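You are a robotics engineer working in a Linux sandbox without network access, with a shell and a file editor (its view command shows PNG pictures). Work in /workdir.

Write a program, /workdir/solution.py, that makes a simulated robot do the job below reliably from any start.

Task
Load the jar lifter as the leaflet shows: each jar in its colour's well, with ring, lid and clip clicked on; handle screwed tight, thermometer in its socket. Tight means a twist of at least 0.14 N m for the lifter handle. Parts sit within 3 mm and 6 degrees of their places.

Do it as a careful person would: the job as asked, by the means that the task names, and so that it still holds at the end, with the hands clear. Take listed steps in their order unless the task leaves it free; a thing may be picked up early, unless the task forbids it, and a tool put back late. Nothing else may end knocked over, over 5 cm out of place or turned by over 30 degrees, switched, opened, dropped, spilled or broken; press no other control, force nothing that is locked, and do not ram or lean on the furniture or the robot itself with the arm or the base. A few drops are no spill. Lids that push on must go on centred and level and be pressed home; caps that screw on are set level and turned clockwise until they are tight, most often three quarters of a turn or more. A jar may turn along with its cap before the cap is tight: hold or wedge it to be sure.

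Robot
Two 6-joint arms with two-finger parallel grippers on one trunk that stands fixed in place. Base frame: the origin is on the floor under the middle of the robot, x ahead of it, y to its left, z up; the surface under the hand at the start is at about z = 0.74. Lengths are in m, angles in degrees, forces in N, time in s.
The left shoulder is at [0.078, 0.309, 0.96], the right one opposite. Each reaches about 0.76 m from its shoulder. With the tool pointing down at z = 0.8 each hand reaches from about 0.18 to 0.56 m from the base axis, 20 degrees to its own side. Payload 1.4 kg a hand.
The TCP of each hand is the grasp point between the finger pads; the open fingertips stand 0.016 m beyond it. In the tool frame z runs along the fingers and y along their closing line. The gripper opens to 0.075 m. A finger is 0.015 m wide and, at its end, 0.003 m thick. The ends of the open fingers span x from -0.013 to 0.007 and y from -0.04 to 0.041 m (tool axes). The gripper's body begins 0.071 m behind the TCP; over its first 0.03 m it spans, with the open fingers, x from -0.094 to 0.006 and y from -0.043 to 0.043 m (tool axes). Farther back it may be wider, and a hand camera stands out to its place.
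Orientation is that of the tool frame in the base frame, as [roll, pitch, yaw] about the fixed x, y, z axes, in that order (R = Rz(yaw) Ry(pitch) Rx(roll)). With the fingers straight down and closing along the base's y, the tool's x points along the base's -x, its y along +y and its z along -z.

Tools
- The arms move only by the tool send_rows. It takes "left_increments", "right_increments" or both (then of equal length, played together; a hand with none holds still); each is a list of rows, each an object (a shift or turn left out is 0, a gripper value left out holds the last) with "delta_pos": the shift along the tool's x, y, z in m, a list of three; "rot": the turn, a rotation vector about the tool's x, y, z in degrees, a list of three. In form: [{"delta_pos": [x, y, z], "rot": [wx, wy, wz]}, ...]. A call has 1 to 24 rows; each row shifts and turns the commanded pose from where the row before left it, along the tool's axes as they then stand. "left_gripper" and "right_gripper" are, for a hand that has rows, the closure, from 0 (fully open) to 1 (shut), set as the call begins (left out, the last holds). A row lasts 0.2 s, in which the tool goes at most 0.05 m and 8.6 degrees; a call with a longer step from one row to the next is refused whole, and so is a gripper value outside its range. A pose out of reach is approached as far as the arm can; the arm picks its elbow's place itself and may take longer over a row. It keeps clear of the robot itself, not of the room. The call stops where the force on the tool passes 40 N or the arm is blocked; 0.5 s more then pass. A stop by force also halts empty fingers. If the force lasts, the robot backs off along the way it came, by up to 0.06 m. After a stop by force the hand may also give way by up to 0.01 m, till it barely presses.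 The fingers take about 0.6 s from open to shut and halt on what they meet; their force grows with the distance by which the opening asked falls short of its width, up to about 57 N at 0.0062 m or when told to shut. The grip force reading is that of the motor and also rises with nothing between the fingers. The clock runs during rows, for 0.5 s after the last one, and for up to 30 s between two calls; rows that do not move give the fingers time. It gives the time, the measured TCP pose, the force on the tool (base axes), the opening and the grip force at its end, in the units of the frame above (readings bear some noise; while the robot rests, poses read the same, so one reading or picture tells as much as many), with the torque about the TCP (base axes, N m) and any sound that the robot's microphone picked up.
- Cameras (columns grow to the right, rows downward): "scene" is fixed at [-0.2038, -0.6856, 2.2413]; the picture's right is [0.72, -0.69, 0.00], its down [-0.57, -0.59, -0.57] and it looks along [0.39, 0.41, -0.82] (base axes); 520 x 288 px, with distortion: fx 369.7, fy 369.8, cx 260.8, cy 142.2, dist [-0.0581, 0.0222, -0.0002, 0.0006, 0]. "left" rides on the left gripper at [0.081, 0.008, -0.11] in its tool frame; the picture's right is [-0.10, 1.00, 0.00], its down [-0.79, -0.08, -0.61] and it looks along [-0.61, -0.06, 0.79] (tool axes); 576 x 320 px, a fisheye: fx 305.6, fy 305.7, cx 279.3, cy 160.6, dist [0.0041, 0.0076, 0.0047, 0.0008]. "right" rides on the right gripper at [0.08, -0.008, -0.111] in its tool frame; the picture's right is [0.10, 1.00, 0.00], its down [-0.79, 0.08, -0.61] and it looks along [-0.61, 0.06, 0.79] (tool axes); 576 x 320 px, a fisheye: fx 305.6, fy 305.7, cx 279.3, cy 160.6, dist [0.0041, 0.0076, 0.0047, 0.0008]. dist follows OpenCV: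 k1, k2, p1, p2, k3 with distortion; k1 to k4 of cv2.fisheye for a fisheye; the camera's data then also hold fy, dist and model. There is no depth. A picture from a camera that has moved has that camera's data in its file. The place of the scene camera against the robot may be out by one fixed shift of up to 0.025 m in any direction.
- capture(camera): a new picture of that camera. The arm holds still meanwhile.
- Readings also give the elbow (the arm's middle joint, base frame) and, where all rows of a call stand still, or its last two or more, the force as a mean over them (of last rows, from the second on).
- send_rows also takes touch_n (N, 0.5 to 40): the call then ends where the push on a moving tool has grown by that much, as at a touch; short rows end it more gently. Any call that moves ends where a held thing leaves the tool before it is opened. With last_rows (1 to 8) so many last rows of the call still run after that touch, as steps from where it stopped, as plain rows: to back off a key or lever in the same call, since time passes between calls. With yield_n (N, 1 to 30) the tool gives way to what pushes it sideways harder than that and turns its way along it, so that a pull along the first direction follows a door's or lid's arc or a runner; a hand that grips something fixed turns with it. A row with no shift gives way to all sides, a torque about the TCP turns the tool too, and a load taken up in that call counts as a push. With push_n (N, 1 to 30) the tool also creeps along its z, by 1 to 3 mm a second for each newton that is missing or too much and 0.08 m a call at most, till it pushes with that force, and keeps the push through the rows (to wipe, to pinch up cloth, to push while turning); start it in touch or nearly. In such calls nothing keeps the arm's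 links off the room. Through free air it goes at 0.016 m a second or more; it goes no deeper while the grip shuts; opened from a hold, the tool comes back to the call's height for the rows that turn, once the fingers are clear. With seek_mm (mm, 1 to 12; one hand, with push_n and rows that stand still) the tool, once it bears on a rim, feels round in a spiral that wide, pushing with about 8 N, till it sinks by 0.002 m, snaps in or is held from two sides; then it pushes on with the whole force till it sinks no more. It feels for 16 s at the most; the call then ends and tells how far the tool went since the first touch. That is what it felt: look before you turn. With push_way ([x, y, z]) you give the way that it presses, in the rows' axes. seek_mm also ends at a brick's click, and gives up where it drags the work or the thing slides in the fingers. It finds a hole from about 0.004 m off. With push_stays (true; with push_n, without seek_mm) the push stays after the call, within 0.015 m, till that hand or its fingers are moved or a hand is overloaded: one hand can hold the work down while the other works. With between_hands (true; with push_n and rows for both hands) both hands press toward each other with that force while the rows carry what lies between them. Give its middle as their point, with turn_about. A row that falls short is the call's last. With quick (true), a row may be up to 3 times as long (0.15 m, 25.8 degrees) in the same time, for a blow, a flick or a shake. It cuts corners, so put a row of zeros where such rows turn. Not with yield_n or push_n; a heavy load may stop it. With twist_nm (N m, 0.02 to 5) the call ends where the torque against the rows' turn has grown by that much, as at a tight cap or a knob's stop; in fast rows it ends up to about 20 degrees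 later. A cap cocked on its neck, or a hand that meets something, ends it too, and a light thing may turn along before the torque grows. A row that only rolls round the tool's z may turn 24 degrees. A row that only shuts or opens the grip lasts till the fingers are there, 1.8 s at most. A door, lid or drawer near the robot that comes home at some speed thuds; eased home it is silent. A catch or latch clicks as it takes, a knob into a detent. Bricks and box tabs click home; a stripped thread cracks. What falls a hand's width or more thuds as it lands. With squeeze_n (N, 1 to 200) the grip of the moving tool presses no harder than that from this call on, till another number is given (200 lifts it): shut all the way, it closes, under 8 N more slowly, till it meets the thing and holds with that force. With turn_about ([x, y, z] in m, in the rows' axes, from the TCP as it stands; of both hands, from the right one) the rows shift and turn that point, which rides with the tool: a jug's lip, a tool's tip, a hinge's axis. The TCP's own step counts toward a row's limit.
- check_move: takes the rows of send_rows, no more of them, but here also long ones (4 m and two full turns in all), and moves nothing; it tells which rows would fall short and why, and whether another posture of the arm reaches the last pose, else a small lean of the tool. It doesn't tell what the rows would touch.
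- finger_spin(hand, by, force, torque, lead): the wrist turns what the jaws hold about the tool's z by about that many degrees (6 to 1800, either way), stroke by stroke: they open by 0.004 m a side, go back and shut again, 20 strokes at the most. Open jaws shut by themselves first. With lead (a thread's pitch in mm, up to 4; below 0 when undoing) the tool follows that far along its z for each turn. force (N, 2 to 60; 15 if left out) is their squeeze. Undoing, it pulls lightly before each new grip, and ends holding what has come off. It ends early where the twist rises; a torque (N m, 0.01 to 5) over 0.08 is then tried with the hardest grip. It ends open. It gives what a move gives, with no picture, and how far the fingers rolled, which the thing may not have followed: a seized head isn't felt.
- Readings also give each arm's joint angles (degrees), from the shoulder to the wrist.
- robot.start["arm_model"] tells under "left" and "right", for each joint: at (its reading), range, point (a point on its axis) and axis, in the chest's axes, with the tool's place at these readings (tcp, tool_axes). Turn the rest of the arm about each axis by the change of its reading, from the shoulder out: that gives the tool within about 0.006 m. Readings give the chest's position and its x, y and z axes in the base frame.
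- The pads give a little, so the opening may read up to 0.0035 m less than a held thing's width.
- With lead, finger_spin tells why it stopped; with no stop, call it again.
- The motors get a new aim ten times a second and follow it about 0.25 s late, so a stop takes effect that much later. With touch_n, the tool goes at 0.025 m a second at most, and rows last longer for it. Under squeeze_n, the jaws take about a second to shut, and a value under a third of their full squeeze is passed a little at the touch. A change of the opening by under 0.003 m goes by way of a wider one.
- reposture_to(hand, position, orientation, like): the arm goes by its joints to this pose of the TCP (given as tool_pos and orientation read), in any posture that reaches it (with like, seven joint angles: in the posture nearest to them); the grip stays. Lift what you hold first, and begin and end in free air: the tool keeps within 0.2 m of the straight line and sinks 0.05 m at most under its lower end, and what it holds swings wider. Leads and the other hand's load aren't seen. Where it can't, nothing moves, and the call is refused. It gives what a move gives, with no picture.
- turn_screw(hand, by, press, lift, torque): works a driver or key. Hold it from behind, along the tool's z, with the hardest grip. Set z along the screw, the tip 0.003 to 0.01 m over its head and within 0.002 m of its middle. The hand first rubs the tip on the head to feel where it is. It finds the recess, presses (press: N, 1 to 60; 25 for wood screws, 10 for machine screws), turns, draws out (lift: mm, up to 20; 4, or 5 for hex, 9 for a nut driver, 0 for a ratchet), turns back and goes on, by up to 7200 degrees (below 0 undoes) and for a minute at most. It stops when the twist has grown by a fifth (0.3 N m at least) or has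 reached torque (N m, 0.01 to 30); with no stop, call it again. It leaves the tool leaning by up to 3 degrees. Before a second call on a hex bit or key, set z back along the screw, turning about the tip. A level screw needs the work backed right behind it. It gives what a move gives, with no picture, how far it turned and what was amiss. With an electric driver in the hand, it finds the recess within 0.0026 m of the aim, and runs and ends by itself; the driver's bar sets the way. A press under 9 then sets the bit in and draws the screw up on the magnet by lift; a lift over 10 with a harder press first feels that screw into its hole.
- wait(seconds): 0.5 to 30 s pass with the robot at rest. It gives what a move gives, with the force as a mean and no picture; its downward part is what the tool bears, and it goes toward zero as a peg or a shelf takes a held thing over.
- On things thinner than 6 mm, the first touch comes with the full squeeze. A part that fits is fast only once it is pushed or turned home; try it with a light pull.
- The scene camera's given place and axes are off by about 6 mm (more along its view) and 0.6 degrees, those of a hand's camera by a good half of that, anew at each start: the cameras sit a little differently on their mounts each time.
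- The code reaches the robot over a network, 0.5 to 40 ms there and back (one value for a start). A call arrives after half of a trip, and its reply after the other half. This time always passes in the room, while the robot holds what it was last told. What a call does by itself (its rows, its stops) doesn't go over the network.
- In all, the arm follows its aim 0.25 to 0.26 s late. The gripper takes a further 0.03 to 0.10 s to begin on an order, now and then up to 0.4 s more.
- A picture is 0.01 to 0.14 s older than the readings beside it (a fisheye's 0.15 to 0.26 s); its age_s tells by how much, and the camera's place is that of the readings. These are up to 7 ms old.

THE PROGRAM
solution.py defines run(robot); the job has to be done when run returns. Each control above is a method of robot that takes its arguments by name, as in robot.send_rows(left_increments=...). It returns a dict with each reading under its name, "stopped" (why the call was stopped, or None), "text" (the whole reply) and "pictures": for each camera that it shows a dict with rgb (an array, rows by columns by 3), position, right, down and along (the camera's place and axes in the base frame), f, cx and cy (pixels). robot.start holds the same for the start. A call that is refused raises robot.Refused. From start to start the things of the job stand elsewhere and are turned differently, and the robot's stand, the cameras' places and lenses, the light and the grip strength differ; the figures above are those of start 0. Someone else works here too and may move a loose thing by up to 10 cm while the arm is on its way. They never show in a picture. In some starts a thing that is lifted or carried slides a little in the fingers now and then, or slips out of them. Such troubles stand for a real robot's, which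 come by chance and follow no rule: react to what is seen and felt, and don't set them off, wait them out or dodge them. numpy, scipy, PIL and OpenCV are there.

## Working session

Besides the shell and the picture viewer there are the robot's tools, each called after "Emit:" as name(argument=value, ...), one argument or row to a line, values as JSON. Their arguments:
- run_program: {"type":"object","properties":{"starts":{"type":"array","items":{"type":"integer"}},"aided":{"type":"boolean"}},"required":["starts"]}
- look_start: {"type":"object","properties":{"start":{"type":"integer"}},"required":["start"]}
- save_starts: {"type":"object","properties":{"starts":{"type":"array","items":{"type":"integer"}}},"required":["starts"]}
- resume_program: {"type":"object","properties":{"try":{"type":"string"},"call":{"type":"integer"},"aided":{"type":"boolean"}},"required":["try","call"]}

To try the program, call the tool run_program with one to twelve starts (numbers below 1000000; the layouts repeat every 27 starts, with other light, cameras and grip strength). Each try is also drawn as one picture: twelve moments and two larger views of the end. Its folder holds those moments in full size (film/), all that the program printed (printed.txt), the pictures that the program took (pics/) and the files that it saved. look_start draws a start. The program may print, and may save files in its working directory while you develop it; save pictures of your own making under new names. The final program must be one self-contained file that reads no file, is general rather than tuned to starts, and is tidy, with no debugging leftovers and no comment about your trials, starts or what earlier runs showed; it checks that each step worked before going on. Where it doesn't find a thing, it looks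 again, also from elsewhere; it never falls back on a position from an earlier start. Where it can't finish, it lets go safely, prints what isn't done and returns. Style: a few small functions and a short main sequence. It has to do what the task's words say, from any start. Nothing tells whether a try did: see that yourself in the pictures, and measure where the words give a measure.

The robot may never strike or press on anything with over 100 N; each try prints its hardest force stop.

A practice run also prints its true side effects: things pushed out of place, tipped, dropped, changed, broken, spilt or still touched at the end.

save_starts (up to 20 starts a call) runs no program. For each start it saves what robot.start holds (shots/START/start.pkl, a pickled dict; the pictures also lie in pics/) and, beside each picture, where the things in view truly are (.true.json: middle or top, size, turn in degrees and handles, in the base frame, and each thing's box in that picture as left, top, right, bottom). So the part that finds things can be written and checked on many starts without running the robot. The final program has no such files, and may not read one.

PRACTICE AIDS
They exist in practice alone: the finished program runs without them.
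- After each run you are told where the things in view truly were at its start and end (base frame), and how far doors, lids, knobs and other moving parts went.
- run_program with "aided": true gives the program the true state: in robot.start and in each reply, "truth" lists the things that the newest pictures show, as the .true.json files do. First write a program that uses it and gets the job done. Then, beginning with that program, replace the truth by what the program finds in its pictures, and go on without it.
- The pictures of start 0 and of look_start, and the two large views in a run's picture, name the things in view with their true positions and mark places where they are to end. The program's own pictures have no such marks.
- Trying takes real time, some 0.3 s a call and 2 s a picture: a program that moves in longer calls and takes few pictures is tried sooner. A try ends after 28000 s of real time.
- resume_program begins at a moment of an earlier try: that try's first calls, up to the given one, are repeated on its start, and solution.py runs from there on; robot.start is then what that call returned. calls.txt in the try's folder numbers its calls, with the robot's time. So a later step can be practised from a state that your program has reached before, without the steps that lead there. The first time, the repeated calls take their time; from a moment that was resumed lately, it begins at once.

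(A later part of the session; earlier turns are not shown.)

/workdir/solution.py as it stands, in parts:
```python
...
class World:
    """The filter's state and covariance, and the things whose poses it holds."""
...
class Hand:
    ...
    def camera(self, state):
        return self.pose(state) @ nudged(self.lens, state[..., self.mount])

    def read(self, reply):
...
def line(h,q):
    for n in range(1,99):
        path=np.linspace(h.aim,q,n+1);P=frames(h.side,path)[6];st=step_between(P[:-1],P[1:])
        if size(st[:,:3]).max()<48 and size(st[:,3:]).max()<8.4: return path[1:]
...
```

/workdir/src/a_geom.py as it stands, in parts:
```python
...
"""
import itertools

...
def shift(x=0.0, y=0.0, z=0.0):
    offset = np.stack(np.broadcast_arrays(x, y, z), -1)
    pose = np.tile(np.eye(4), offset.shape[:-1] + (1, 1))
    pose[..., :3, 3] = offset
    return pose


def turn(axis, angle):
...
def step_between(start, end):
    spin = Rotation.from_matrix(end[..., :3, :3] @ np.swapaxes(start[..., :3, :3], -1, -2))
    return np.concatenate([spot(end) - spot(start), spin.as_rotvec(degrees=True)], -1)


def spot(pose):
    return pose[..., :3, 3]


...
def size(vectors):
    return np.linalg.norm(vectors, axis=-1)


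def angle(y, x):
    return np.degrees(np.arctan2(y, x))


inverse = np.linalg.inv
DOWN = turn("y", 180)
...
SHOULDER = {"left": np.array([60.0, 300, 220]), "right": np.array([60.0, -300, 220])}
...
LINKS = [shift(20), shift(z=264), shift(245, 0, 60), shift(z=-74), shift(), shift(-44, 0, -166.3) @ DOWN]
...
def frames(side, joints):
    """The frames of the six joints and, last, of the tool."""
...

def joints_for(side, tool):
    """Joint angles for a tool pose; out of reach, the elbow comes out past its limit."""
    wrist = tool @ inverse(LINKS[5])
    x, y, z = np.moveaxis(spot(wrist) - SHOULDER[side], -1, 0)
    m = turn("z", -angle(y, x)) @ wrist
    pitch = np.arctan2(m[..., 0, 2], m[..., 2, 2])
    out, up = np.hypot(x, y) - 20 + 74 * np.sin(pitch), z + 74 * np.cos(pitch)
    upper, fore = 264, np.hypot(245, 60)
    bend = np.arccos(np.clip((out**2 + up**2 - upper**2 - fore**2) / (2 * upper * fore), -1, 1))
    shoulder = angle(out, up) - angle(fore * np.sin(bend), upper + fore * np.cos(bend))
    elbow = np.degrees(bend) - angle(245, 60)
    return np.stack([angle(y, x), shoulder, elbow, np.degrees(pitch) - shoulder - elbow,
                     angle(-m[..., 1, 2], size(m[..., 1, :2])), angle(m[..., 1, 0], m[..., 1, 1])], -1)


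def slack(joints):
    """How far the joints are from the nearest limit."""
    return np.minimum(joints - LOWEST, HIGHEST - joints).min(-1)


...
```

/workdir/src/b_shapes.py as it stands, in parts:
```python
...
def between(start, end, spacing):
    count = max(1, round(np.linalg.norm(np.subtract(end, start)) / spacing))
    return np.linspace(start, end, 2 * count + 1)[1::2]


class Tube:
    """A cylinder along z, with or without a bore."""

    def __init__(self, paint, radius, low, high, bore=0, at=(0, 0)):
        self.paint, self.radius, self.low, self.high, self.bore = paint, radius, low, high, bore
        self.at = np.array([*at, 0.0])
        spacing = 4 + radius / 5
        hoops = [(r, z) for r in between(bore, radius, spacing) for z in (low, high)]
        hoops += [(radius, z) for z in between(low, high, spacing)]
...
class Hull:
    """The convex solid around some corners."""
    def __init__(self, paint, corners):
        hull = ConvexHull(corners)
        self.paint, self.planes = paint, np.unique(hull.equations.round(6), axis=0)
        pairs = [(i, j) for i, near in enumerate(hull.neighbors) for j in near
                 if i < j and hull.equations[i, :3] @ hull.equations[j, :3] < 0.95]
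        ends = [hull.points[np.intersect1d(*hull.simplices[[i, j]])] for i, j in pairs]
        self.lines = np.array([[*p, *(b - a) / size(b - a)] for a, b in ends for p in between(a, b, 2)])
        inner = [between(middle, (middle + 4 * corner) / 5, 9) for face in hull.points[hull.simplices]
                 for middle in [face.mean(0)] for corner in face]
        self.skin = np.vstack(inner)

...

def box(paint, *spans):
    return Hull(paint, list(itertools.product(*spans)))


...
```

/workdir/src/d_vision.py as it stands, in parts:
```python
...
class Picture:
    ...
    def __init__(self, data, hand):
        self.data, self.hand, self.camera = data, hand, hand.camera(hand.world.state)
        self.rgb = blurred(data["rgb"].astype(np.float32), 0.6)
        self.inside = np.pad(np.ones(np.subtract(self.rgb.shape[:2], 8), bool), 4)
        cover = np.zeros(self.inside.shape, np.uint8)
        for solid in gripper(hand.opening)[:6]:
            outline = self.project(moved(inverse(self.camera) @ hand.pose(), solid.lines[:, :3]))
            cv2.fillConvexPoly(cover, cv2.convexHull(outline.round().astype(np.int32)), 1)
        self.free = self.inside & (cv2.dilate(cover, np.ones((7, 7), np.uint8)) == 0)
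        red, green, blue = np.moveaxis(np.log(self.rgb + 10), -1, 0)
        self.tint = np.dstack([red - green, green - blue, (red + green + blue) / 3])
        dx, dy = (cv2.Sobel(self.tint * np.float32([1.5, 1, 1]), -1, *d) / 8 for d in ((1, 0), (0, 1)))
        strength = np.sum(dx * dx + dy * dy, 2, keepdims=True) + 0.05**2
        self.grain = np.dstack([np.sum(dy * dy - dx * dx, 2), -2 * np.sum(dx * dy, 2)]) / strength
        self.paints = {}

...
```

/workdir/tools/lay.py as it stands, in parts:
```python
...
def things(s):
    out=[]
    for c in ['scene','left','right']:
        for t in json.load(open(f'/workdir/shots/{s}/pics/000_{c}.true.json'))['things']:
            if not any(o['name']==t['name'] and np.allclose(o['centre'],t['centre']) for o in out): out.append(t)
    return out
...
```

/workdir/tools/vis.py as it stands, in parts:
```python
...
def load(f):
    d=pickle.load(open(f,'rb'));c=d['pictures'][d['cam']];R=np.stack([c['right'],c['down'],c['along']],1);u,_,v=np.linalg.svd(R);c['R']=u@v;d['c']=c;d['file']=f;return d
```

```bash
cd /workdir && python3 - <<'EOF'
s=open('src/b_shapes.py').read()
i=s.index('def box(')
s=s[:i]+'''class Wire:
    """A line to be matched in pictures, with no body."""
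    paint = "glass"

    def __init__(self, corners):
        self.lines = np.vstack([line(*pair) for pair in zip(corners, corners[1:])])

    def edges(self, eye):
        return self.lines


def box(paint, *spans):
    return Hull(paint, list(itertools.product(*spans)))


def finger(side, opening):
    """Four sections through a finger, from the tip back; the last corner is the front outer one."""
    sections = [(-9, 0, 1.7, 16.1), (-36.6, 1, 6.6, -11.6), (-71.5, 3, 23.8, -52.8), (-92, 3, 23.8, -62)]
    return np.array([[(x, side * (y + 0.523 * opening), z) for x in (back, 4.9) for y in (inner, outer)]
                     for back, inner, outer, z in sections])


@functools.cache
def gripper(opening):
    """The gripper in the tool frame: two pieces for each finger, rack, rail, motor and camera."""
    fingers = [Hull("black", np.vstack(finger(side, opening)[piece])) for piece in ([0, 1], [1, 2, 3]) for side in (-1, 1)]
    return fingers + [box("black", (-94, 6), (-24 - opening / 2, 35 - opening / 2), (-76, -62)),
                      box("black", (-84, -2), (-53, 53), (-86, -69)),
                      Tube("black", 30, -200, -86, at=(-44, 0)), Tube("black", 18, -131, -97, at=(84, 0))]


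'''
s=s.replace('''class Tube:''','''def line(start, end):
    """Rows of point and direction along a straight edge."""
    return [[*point, *(end - start) / size(end - start)] for point in between(start, end, min(2, size(end - start) / 3))]


class Tube:''')
s=s.replace('np.array([[*p, *(b - a) / size(b - a)] for a, b in ends for p in between(a, b, 2)])','np.vstack([line(a, b) for a, b in ends if size(b - a) > 1])')
open('src/b_shapes.py','w').write(s)
s=open('src/a_geom.py').read()
s=s.replace('import itertools','import functools\nimport itertools')
i=s.index('def joints_for');j=s.index('def slack')
s=s[:i]+'''def stance_for(side, tool):
    """The arm's heading, its wrist's reach and height, and the tool's spin, tilt and cant."""
    wrist = tool @ inverse(LINKS[5])
    x, y, z = np.moveaxis(spot(wrist) - SHOULDER[side], -1, 0)
    m = turn("z", -angle(y, x)) @ wrist
    pitch = np.arctan2(m[..., 0, 2], m[..., 2, 2])
    return np.stack([angle(y, x), np.hypot(x, y) - 20 + 74 * np.sin(pitch), z + 74 * np.cos(pitch),
                     angle(m[..., 1, 0], m[..., 0, 0]), angle(-m[..., 2, 0], size(m[..., :2, 0])),
                     angle(m[..., 2, 1], m[..., 2, 2])], -1)


def joints_at(stance):
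    """Joint angles for a stance; out of reach, the elbow comes out past its limit."""
    heading, out, up, spin, tilt, cant = np.moveaxis(stance, -1, 0)
    upper, fore = 264, np.hypot(245, 60)
    bend = np.arccos(np.clip((out**2 + up**2 - upper**2 - fore**2) / (2 * upper * fore), -1, 1))
    shoulder = angle(out, up) - angle(fore * np.sin(bend), upper + fore * np.cos(bend))
    elbow, m = np.degrees(bend) - angle(245, 60), turn("z", spin) @ turn("y", tilt) @ turn("x", cant)
    return np.stack([heading, shoulder, elbow, angle(m[..., 0, 2], m[..., 2, 2]) - shoulder - elbow,
                     angle(-m[..., 1, 2], size(m[..., 1, :2])), angle(m[..., 1, 0], m[..., 1, 1])], -1)


def joints_for(side, tool):
    return joints_at(stance_for(side, tool))


'''+s[j:]
open('src/a_geom.py','w').write(s)
s=open('src/d_vision.py').read()
s=s.replace('gripper(hand.opening)','gripper(round(hand.opening))')
open('src/d_vision.py','w').write(s)
EOF
cat > exp/e8.py <<'EOF'
import pickle
np.set_printoptions(precision=2,suppress=True,linewidth=200)
HY=np.array([.25,.9,.45,.55,.5,.35])
def send(robot,h,path,**kw):
    Q=[h.aim]
    for q in path:
        st=step_between(*frames(h.side,np.array([Q[-1],q]))[6]);n=int(max(size(st[:3])/35,size(st[3:])/6))+1;Q+=list(np.linspace(Q[-1],q,n+1)[1:])
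    P=frames(h.side,np.array(Q))[6];st=step_between(np.eye(4),inverse(P[:-1])@P[1:])
    rows=[{'delta_pos':(s[:3]/1000).tolist(),'rot':s[3:].tolist()} for s in st]
    for i in range(0,len(rows),24): r=robot.send_rows(**{h.side+'_increments':rows[i:i+24]},**kw)
    h.aim=path[-1];h.read(r)
def run(robot):
    w=World();log=[];rng=np.random.default_rng(0)
    for s in SHOULDER:
        h=Hand(w,s);h.read(robot.start);q0=joints_for(s,shift(540,300*h.sign,200)@turn('y',-30)@DOWN);send(robot,h,[q0]);S=np.array([1,1,-1,-1,1,1])*HY
        for m in range(3):
            for k in range(16):
                a=q0+S+max(0,k-5)*0.07
                send(robot,h,[[a-3*S,a-3*S,a,a],[a-3*S,a-3*S,*np.linspace(a-S,a,5),a],[a-3.5*S,a]][m]);log.append((s,m,k,h.joints-q0))
    pickle.dump(log,open('data.pkl','wb'))
EOF
cat src/[a-e]_*.py exp/e8.py > solution.py
cat > tools/mock.py <<'EOF'
# kinematic stand-in for the robot: catches crashes and refused rows before a real run
import sys,pickle,runpy,numpy as np,os
from scipy.spatial.transform import Rotation as Ro
class Mock:
    class Refused(Exception): pass
    def __init__(s,n):
        sys.path.insert(0,'/workdir/tools');from lay import things
        s.start=pickle.load(open(f'/workdir/shots/{n}/start.pkl','rb'));s.start['truth']=things(n);s.r=dict(s.start);s.n=0
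    def send_rows(s,**kw):
        s.r=dict(s.r);s.n+=1
        for h in('left','right'):
            rows=kw.get(h+'_increments')
            if rows is None: continue
            assert 1<=len(rows)<=24
            p=np.array(s.r[h+'_tool_pos']);R=Ro.from_euler('xyz',s.r[h+'_orientation'],degrees=True)
            for r in rows:
                d,w=r.get('delta_pos',[0]*3),r.get('rot',[0]*3);assert np.linalg.norm(d)<=.05 and np.linalg.norm(w)<=8.6,r
                p=p+R.apply(d);R=R*Ro.from_rotvec(w,degrees=True)
            s.r[h+'_tool_pos']=list(p);s.r[h+'_orientation']=list(R.as_euler('xyz',degrees=True));s.r['time']+=.5+.2*len(rows)
            if h+'_gripper' in kw: assert 0<=kw[h+'_gripper']<=1;s.r[h+'_opening']=.075*(1-kw[h+'_gripper'])
        return s.r
    def capture(s,camera): s.n+=1;return s.start
if __name__=='__main__':
    m=Mock(int(sys.argv[1]));os.makedirs('/tmp/mock',exist_ok=True);os.chdir('/tmp/mock');runpy.run_path('/workdir/solution.py')['run'](m);print('mock ok',m.n,m.r['time'])
EOF
python3 tools/mock.py 7
```

```text
mock ok 98 141.60000000000002
```

Emit:
run_program(
  starts=[7],
  aided=true,
)

```text
start 7: the program ran to its end; ended at 146 s after 98 calls; force stops 0; side effects: none; picture: runs/012_start7/film.png
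truly, at the start (base frame, m): jar lifter middle [0.346, 0.025, 0.761], turned -102.0 degrees; bottled plum jar middle [0.628, 0.139, 0.781], turned 142.0 degrees; rubber ring middle [0.383, -0.217, 0.762], turned -94.0 degrees; bottling lid middle [0.523, -0.403, 0.747], turned -167.0 degrees; bottled apricot jar middle [0.337, 0.199, 0.781], turned -91.0 degrees; rubber ring middle [0.377, -0.303, 0.762], turned -94.0 degrees; bottling lid middle [0.525, 0.054, 0.747], turned 135.0 degrees; bottled gooseberry jar middle [0.322, 0.284, 0.781], turned -75.0 degrees; rubber ring middle [0.37, -0.389, 0.762], turned -94.0 degrees; bottling lid middle [0.399, -0.514, 0.747], turned 86.0 degrees; bottling thermometer middle [0.666, -0.169, 0.752], turned -105.0 degrees; spring clip middle [0.369, 0.381, 0.759], turned 176.0 degrees; spring clip middle [0.516, 0.212, 0.759], turned 129.0 degrees; spring clip middle [0.444, 0.335, 0.759], turned -66.0 degrees; lifter handle middle [0.596, -0.428, 0.752], turned -2.0 degrees; ring board middle [0.377, -0.303, 0.752], turned -94.0 degrees
truly, at the end (base frame, m): jar lifter middle [0.346, 0.025, 0.761], turned -102.0 degrees; bottled plum jar middle [0.628, 0.139, 0.781], turned 142.0 degrees; rubber ring middle [0.383, -0.217, 0.762], turned -94.0 degrees; bottling lid middle [0.523, -0.403, 0.747], turned -167.0 degrees; bottled apricot jar middle [0.337, 0.199, 0.781], turned -91.0 degrees; rubber ring middle [0.377, -0.303, 0.762], turned -94.0 degrees; bottling lid middle [0.525, 0.054, 0.747], turned 135.0 degrees; bottled gooseberry jar middle [0.322, 0.284, 0.781], turned -75.0 degrees; rubber ring middle [0.37, -0.389, 0.762], turned -94.0 degrees; bottling lid middle [0.399, -0.514, 0.747], turned 86.0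 degrees; bottling thermometer middle [0.666, -0.169, 0.752], turned -105.0 degrees; spring clip middle [0.369, 0.381, 0.759], turned 176.0 degrees; spring clip middle [0.516, 0.212, 0.759], turned 129.0 degrees; spring clip middle [0.444, 0.335, 0.759], turned -66.0 degrees; lifter handle middle [0.596, -0.428, 0.752], turned -2.0 degrees; drilled block middle [0.618, -0.292, 0.759], turned -100.0 degrees
```

```bash
cd /workdir && python3 -c "
import pickle,numpy as np
np.set_printoptions(linewidth=200)
L=pickle.load(open('runs/012_start7/data.pkl','rb'))
for s in ('left','right'):
  for m in range(3):
    E=np.array([l[3] for l in L if l[:2]==(s,m)]);D=E-np.maximum(0,np.arange(16)-5)[:,None]*.07
    print(s,m,D[1:6].std(0).round(2),D[5:].std(0).round(2),D.mean(0).round(2))
    if s=='left': print((E.T*100).round().astype(int))
"
```

```text
left 0 [0.14 0.21 0.57 0.22 0.18 0.1 ] [0.07 0.15 0.41 0.27 0.11 0.09] [-0.02  0.08  0.03 -0.38  0.11  0.1 ]
[[  29   26   27   10  -11    6    0   -2   18   15   23   23   41   46   56   53]
 [  22   18    9    2   62   32    7   27   21   42   29   49   46   27   52   59]
 [  26   14   30   22 -116  -57  -10  -31   40    0   34   31   90  131  125  103]
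 [ -68  -52  -59  -35    4  -25   -7   24  -12   -1    7   20   -6   -8  -36   29]
 [  -5   -3  -18   25   31   12   25   36   31   37   28   62   63   71   60  106]
 [ -25   -5    3    9   18   21   26   45   37   47   32   58   60   57   74   86]]
left 1 [0.02 0.12 0.33 0.22 0.13 0.07] [0.09 0.15 0.25 0.27 0.11 0.08] [-0.09  0.22 -0.28 -0.15  0.32  0.08]
[[  4   5   3   5  -1   5   4   4   7  14  15  22  27  36  34  52]
 [ 12  14  32   9  13  41   4  59  57  35  75  57  71  80  77  98]
 [ 34  25 -37 -73 -38 -56  37 -39   7   8 -32   7   3  39  18  38]
 [-16 -19  16  -6 -35  25 -61  19  27  -2  37  36  47  23  36  16]
 [ 18  28  33  38  45   7  38  58  51  63  82  68  70  95 101 107]
 [ -4  13   6  13   9  -5  14  14  20  40  40  51  73  65  75  86]]
left 2 [0.06 0.19 0.32 0.13 0.17 0.16] [0.09 0.24 0.43 0.2  0.14 0.14] [-0.02  0.11 -0.43 -0.13  0.23 -0.05]
[[ 13 -12  -3   1   4   4   3  11  15  26  49  49  43  41  53  53]
 [  6  14  18 -36  -6 -12  -3   2   7  56  70  79 106  89  75  93]
 [  5 -50 -67  25 -32  -7  -5  -8  38 -42 -50 -47 -86 -26  22  24]
 [-41 -14   0 -39 -13 -12 -12 -14  -5  -4  40  68  60  78  34  55]
 [ 54  51  27  -1  28  18  33  19  27  42  41  50  88 108  87  86]
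 [  6  19  12 -18  -4 -21   6  -1  -5   3  19  36  68  70  50  68]]
right 0 [0.07 0.22 0.32 0.25 0.17 0.06] [0.05 0.21 0.4  0.26 0.13 0.07] [-0.    0.05  0.02 -0.28  0.19  0.07]
right 1 [0.02 0.14 0.15 0.17 0.14 0.1 ] [0.07 0.17 0.18 0.26 0.15 0.14] [-0.05  0.24 -0.21 -0.19  0.4   0.04]
right 2 [0.1  0.09 0.18 0.22 0.18 0.14] [0.06 0.16 0.33 0.3  0.17 0.12] [-0.08 -0.01 -0.21 -0.29  0.35  0.02]
```

```bash
cd /workdir && ls && wc src/*.py && cat src/a_geom.py src/b_shapes.py
```

```text
exp
pics
runs
shots
solution.py
src
start0
tools
view
  127   619  4722 src/a_geom.py
  114   725  5310 src/b_shapes.py
   18   166  1219 src/c_models.py
   70   472  3812 src/d_vision.py
  179  1023  9159 src/e_world.py
  508  3005 24222 total
"""Load the jar lifter: handle, jars, rings, lids, clips, thermometer.

Lengths are in mm and angles in degrees; z is measured from the table top. A pose is a 4 x 4
matrix, and most functions take stacks of them. One Kalman filter holds the errors of both arms and
the poses of all things; each picture updates it by matching the things' edges.
"""
import functools
import itertools

import cv2
import numpy as np
from scipy.spatial import ConvexHull
from scipy.spatial.transform import Rotation

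# ---------------------------------------------------------------------------------------- poses


def shift(x=0.0, y=0.0, z=0.0):
    offset = np.stack(np.broadcast_arrays(x, y, z), -1)
    pose = np.tile(np.eye(4), offset.shape[:-1] + (1, 1))
    pose[..., :3, 3] = offset
    return pose


def turn(axis, angle):
    i, j = {"x": (1, 2), "y": (2, 0), "z": (0, 1)}[axis]
    pose = shift(np.zeros(np.shape(angle)))
    pose[..., i, i] = pose[..., j, j] = np.cos(np.radians(angle))
    pose[..., j, i] = np.sin(np.radians(angle))
    pose[..., i, j] = -pose[..., j, i]
    return pose


def nudged(pose, step):
    """The pose shifted by step[:3] and turned about its own origin by the vector step[3:]."""
    step = np.asarray(step, float)
    out = shift(*np.moveaxis(step[..., :3], -1, 0)) @ pose
    out[..., :3, :3] = Rotation.from_rotvec(step[..., 3:], degrees=True).as_matrix() @ pose[..., :3, :3]
    return out


def step_between(start, end):
    spin = Rotation.from_matrix(end[..., :3, :3] @ np.swapaxes(start[..., :3, :3], -1, -2))
    return np.concatenate([spot(end) - spot(start), spin.as_rotvec(degrees=True)], -1)


def spot(pose):
    return pose[..., :3, 3]


def moved(pose, points):
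    return points @ np.swapaxes(pose[..., :3, :3], -1, -2) + pose[..., None, :3, 3]


def size(vectors):
    return np.linalg.norm(vectors, axis=-1)


def angle(y, x):
    return np.degrees(np.arctan2(y, x))


inverse = np.linalg.inv
DOWN = turn("y", 180)

# ----------------------------------------------------------------------------------- kinematics

TABLE = 740.0
SHOULDER = {"left": np.array([60.0, 300, 220]), "right": np.array([60.0, -300, 220])}
AXES = "zyyyxz"
LINKS = [shift(20), shift(z=264), shift(245, 0, 60), shift(z=-74), shift(), shift(-44, 0, -166.3) @ DOWN]
LOWEST = np.array([-140, -80, -71, -175, -85, -115])
HIGHEST = np.array([140, 112, 75, -5, 85, 115])


def frames(side, joints):
    """The frames of the six joints and, last, of the tool."""
    out = [shift(*SHOULDER[side])]
    for axis, link, joint in zip(AXES, LINKS, np.moveaxis(joints, -1, 0)):
        out[-1] = out[-1] @ turn(axis, joint)
        out.append(out[-1] @ link)
    return out


def stance_for(side, tool):
    """The arm's heading, its wrist's reach and height, and the tool's spin, tilt and cant."""
    wrist = tool @ inverse(LINKS[5])
    x, y, z = np.moveaxis(spot(wrist) - SHOULDER[side], -1, 0)
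    m = turn("z", -angle(y, x)) @ wrist
    pitch = np.arctan2(m[..., 0, 2], m[..., 2, 2])
    return np.stack([angle(y, x), np.hypot(x, y) - 20 + 74 * np.sin(pitch), z + 74 * np.cos(pitch),
                     angle(m[..., 1, 0], m[..., 0, 0]), angle(-m[..., 2, 0], size(m[..., :2, 0])),
                     angle(m[..., 2, 1], m[..., 2, 2])], -1)


def joints_at(stance):
    """Joint angles for a stance; out of reach, the elbow comes out past its limit."""
    heading, out, up, spin, tilt, cant = np.moveaxis(stance, -1, 0)
    upper, fore = 264, np.hypot(245, 60)
    bend = np.arccos(np.clip((out**2 + up**2 - upper**2 - fore**2) / (2 * upper * fore), -1, 1))
    shoulder = angle(out, up) - angle(fore * np.sin(bend), upper + fore * np.cos(bend))
    elbow, m = np.degrees(bend) - angle(245, 60), turn("z", spin) @ turn("y", tilt) @ turn("x", cant)
    return np.stack([heading, shoulder, elbow, angle(m[..., 0, 2], m[..., 2, 2]) - shoulder - elbow,
                     angle(-m[..., 1, 2], size(m[..., 1, :2])), angle(m[..., 1, 0], m[..., 1, 1])], -1)


def joints_for(side, tool):
    return joints_at(stance_for(side, tool))


def slack(joints):
    """How far the joints are from the nearest limit."""
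    return np.minimum(joints - LOWEST, HIGHEST - joints).min(-1)


def torques(chain, point, force):
    """Joint torques (N m) from a force (N) at a point."""
    return np.stack([np.sum(f[..., :3, "xyz".index(axis)] * np.cross(point - spot(f), force), -1)
                     for axis, f in zip(AXES, chain)], -1) / 1000


def weight_torques(chain):
    centres = spot(chain[2]), spot(chain[3]), spot(chain[6] @ shift(-41, 0, -120))
    return sum(torques(chain, centre, [0, 0, -weight]) * (np.arange(6) < bearers)
               for centre, weight, bearers in zip(centres, (12, 9, 9), (2, 3, 6)))


# --------------------------------------------------------------------------------------- shapes


def circle(radius, spacing):
    a = np.linspace(0, 2 * np.pi, max(8, int(2 * np.pi * radius / spacing)), endpoint=False)
    return np.stack([np.cos(a), np.sin(a), 0 * a], 1)


def between(start, end, spacing):
    count = max(1, round(np.linalg.norm(np.subtract(end, start)) / spacing))
    return np.linspace(start, end, 2 * count + 1)[1::2]


def line(start, end):
    """Rows of point and direction along a straight edge."""
    return [[*point, *(end - start) / size(end - start)] for point in between(start, end, min(2, size(end - start) / 3))]


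class Tube:
    """A cylinder along z, with or without a bore."""

    def __init__(self, paint, radius, low, high, bore=0, at=(0, 0)):
        self.paint, self.radius, self.low, self.high, self.bore = paint, radius, low, high, bore
        self.at = np.array([*at, 0.0])
        spacing = 4 + radius / 5
        hoops = [(r, z) for r in between(bore, radius, spacing) for z in (low, high)]
        hoops += [(radius, z) for z in between(low, high, spacing)]
        self.skin = np.vstack([self.at + circle(r, spacing) * r + [0, 0, z] for r, z in hoops])

    def edges(self, eye):
        """Rows of point and direction along the rims and along the outline seen from eye."""
        out = []
        for r, z in itertools.product({self.radius, self.bore} - {0}, (self.low, self.high)):
            ring = circle(r, 2 + r / 20)
            out.append(np.hstack([self.at + ring * r + [0, 0, z], np.cross([0, 0, 1], ring)]))
        x, y, _ = eye - self.at
        for a in np.arctan2(y, x) + np.array([-1, 1]) * np.arccos(min(1, self.radius / np.hypot(x, y))):
            foot = self.at[:2] + self.radius * np.array([np.cos(a), np.sin(a)])
            out += [[*foot, z, 0, 0, 1] for z in between(self.low, self.high, 3)]
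        return np.vstack(out)

    def passed(self, points, eye):
        """How much of the solid lies between each point and the eye."""
        p, d = points - self.at, eye - points + 1e-9
        enter, leave = np.sort([(self.low - p[:, 2]) / d[:, 2], (self.high - p[:, 2]) / d[:, 2]], 0)
        a, b, c = (np.sum(u[:, :2] * v[:, :2], 1) for u, v in ((d, d), (p, d), (p, p)))
        root = np.sqrt(np.maximum(b * b - a * (c - np.square([[self.radius], [self.bore]])), 0))
        span = np.minimum(leave, (root - b) / a).clip(0, 1) - np.maximum(enter, (-root - b) / a).clip(0, 1)
        return np.subtract(*span.clip(0)) * size(d)

    def gap(self, points):
        out = size(points[..., :2] - self.at[:2]) - self.radius
        over = np.maximum(points[..., 2] - self.high, self.low - points[..., 2])
        return np.where((out > 0) & (over > 0), np.hypot(out, over), np.maximum(out, over))


class Hull:
    """The convex solid around some corners."""

    def __init__(self, paint, corners):
        hull = ConvexHull(corners)
        self.paint, self.planes = paint, np.unique(hull.equations.round(6), axis=0)
        pairs = [(i, j) for i, near in enumerate(hull.neighbors) for j in near
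                 if i < j and hull.equations[i, :3] @ hull.equations[j, :3] < 0.95]
        ends = [hull.points[np.intersect1d(*hull.simplices[[i, j]])] for i, j in pairs]
        self.lines = np.vstack([line(a, b) for a, b in ends if size(b - a) > 1])
        inner = [between(middle, (middle + 4 * corner) / 5, 9) for face in hull.points[hull.simplices]
                 for middle in [face.mean(0)] for corner in face]
        self.skin = np.vstack(inner)

    def edges(self, eye):
        return self.lines

    def passed(self, points, eye):
        rate = (eye - points) @ self.planes[:, :3].T + 1e-9
        meet = -(points @ self.planes[:, :3].T + self.planes[:, 3]) / rate
        span = np.where(rate > 0, meet, 1).min(1).clip(0, 1) - np.where(rate < 0, meet, 0).max(1).clip(0, 1)
        return span.clip(0) * size(eye - points)

    def gap(self, points):
        return (points @ self.planes[:, :3].T + self.planes[:, 3]).max(-1)


class Wire:
    """A line to be matched in pictures, with no body."""
    paint = "glass"

    def __init__(self, corners):
        self.lines = np.vstack([line(*pair) for pair in zip(corners, corners[1:])])

    def edges(self, eye):
        return self.lines


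def box(paint, *spans):
    return Hull(paint, list(itertools.product(*spans)))


def finger(side, opening):
    """Four sections through a finger, from the tip back; the last corner is the front outer one."""
    sections = [(-9, 0, 1.7, 16.1), (-36.6, 1, 6.6, -11.6), (-71.5, 3, 23.8, -52.8), (-92, 3, 23.8, -62)]
    return np.array([[(x, side * (y + 0.523 * opening), z) for x in (back, 4.9) for y in (inner, outer)]
                     for back, inner, outer, z in sections])


@functools.cache
def gripper(opening):
    """The gripper in the tool frame: two pieces for each finger, rack, rail, motor and camera."""
    fingers = [Hull("black", np.vstack(finger(side, opening)[piece])) for piece in ([0, 1], [1, 2, 3]) for side in (-1, 1)]
    return fingers + [box("black", (-94, 6), (-24 - opening / 2, 35 - opening / 2), (-76, -62)),
                      box("black", (-84, -2), (-53, 53), (-86, -69)),
                      Tube("black", 30, -200, -86, at=(-44, 0)), Tube("black", 18, -131, -97, at=(84, 0))]
```

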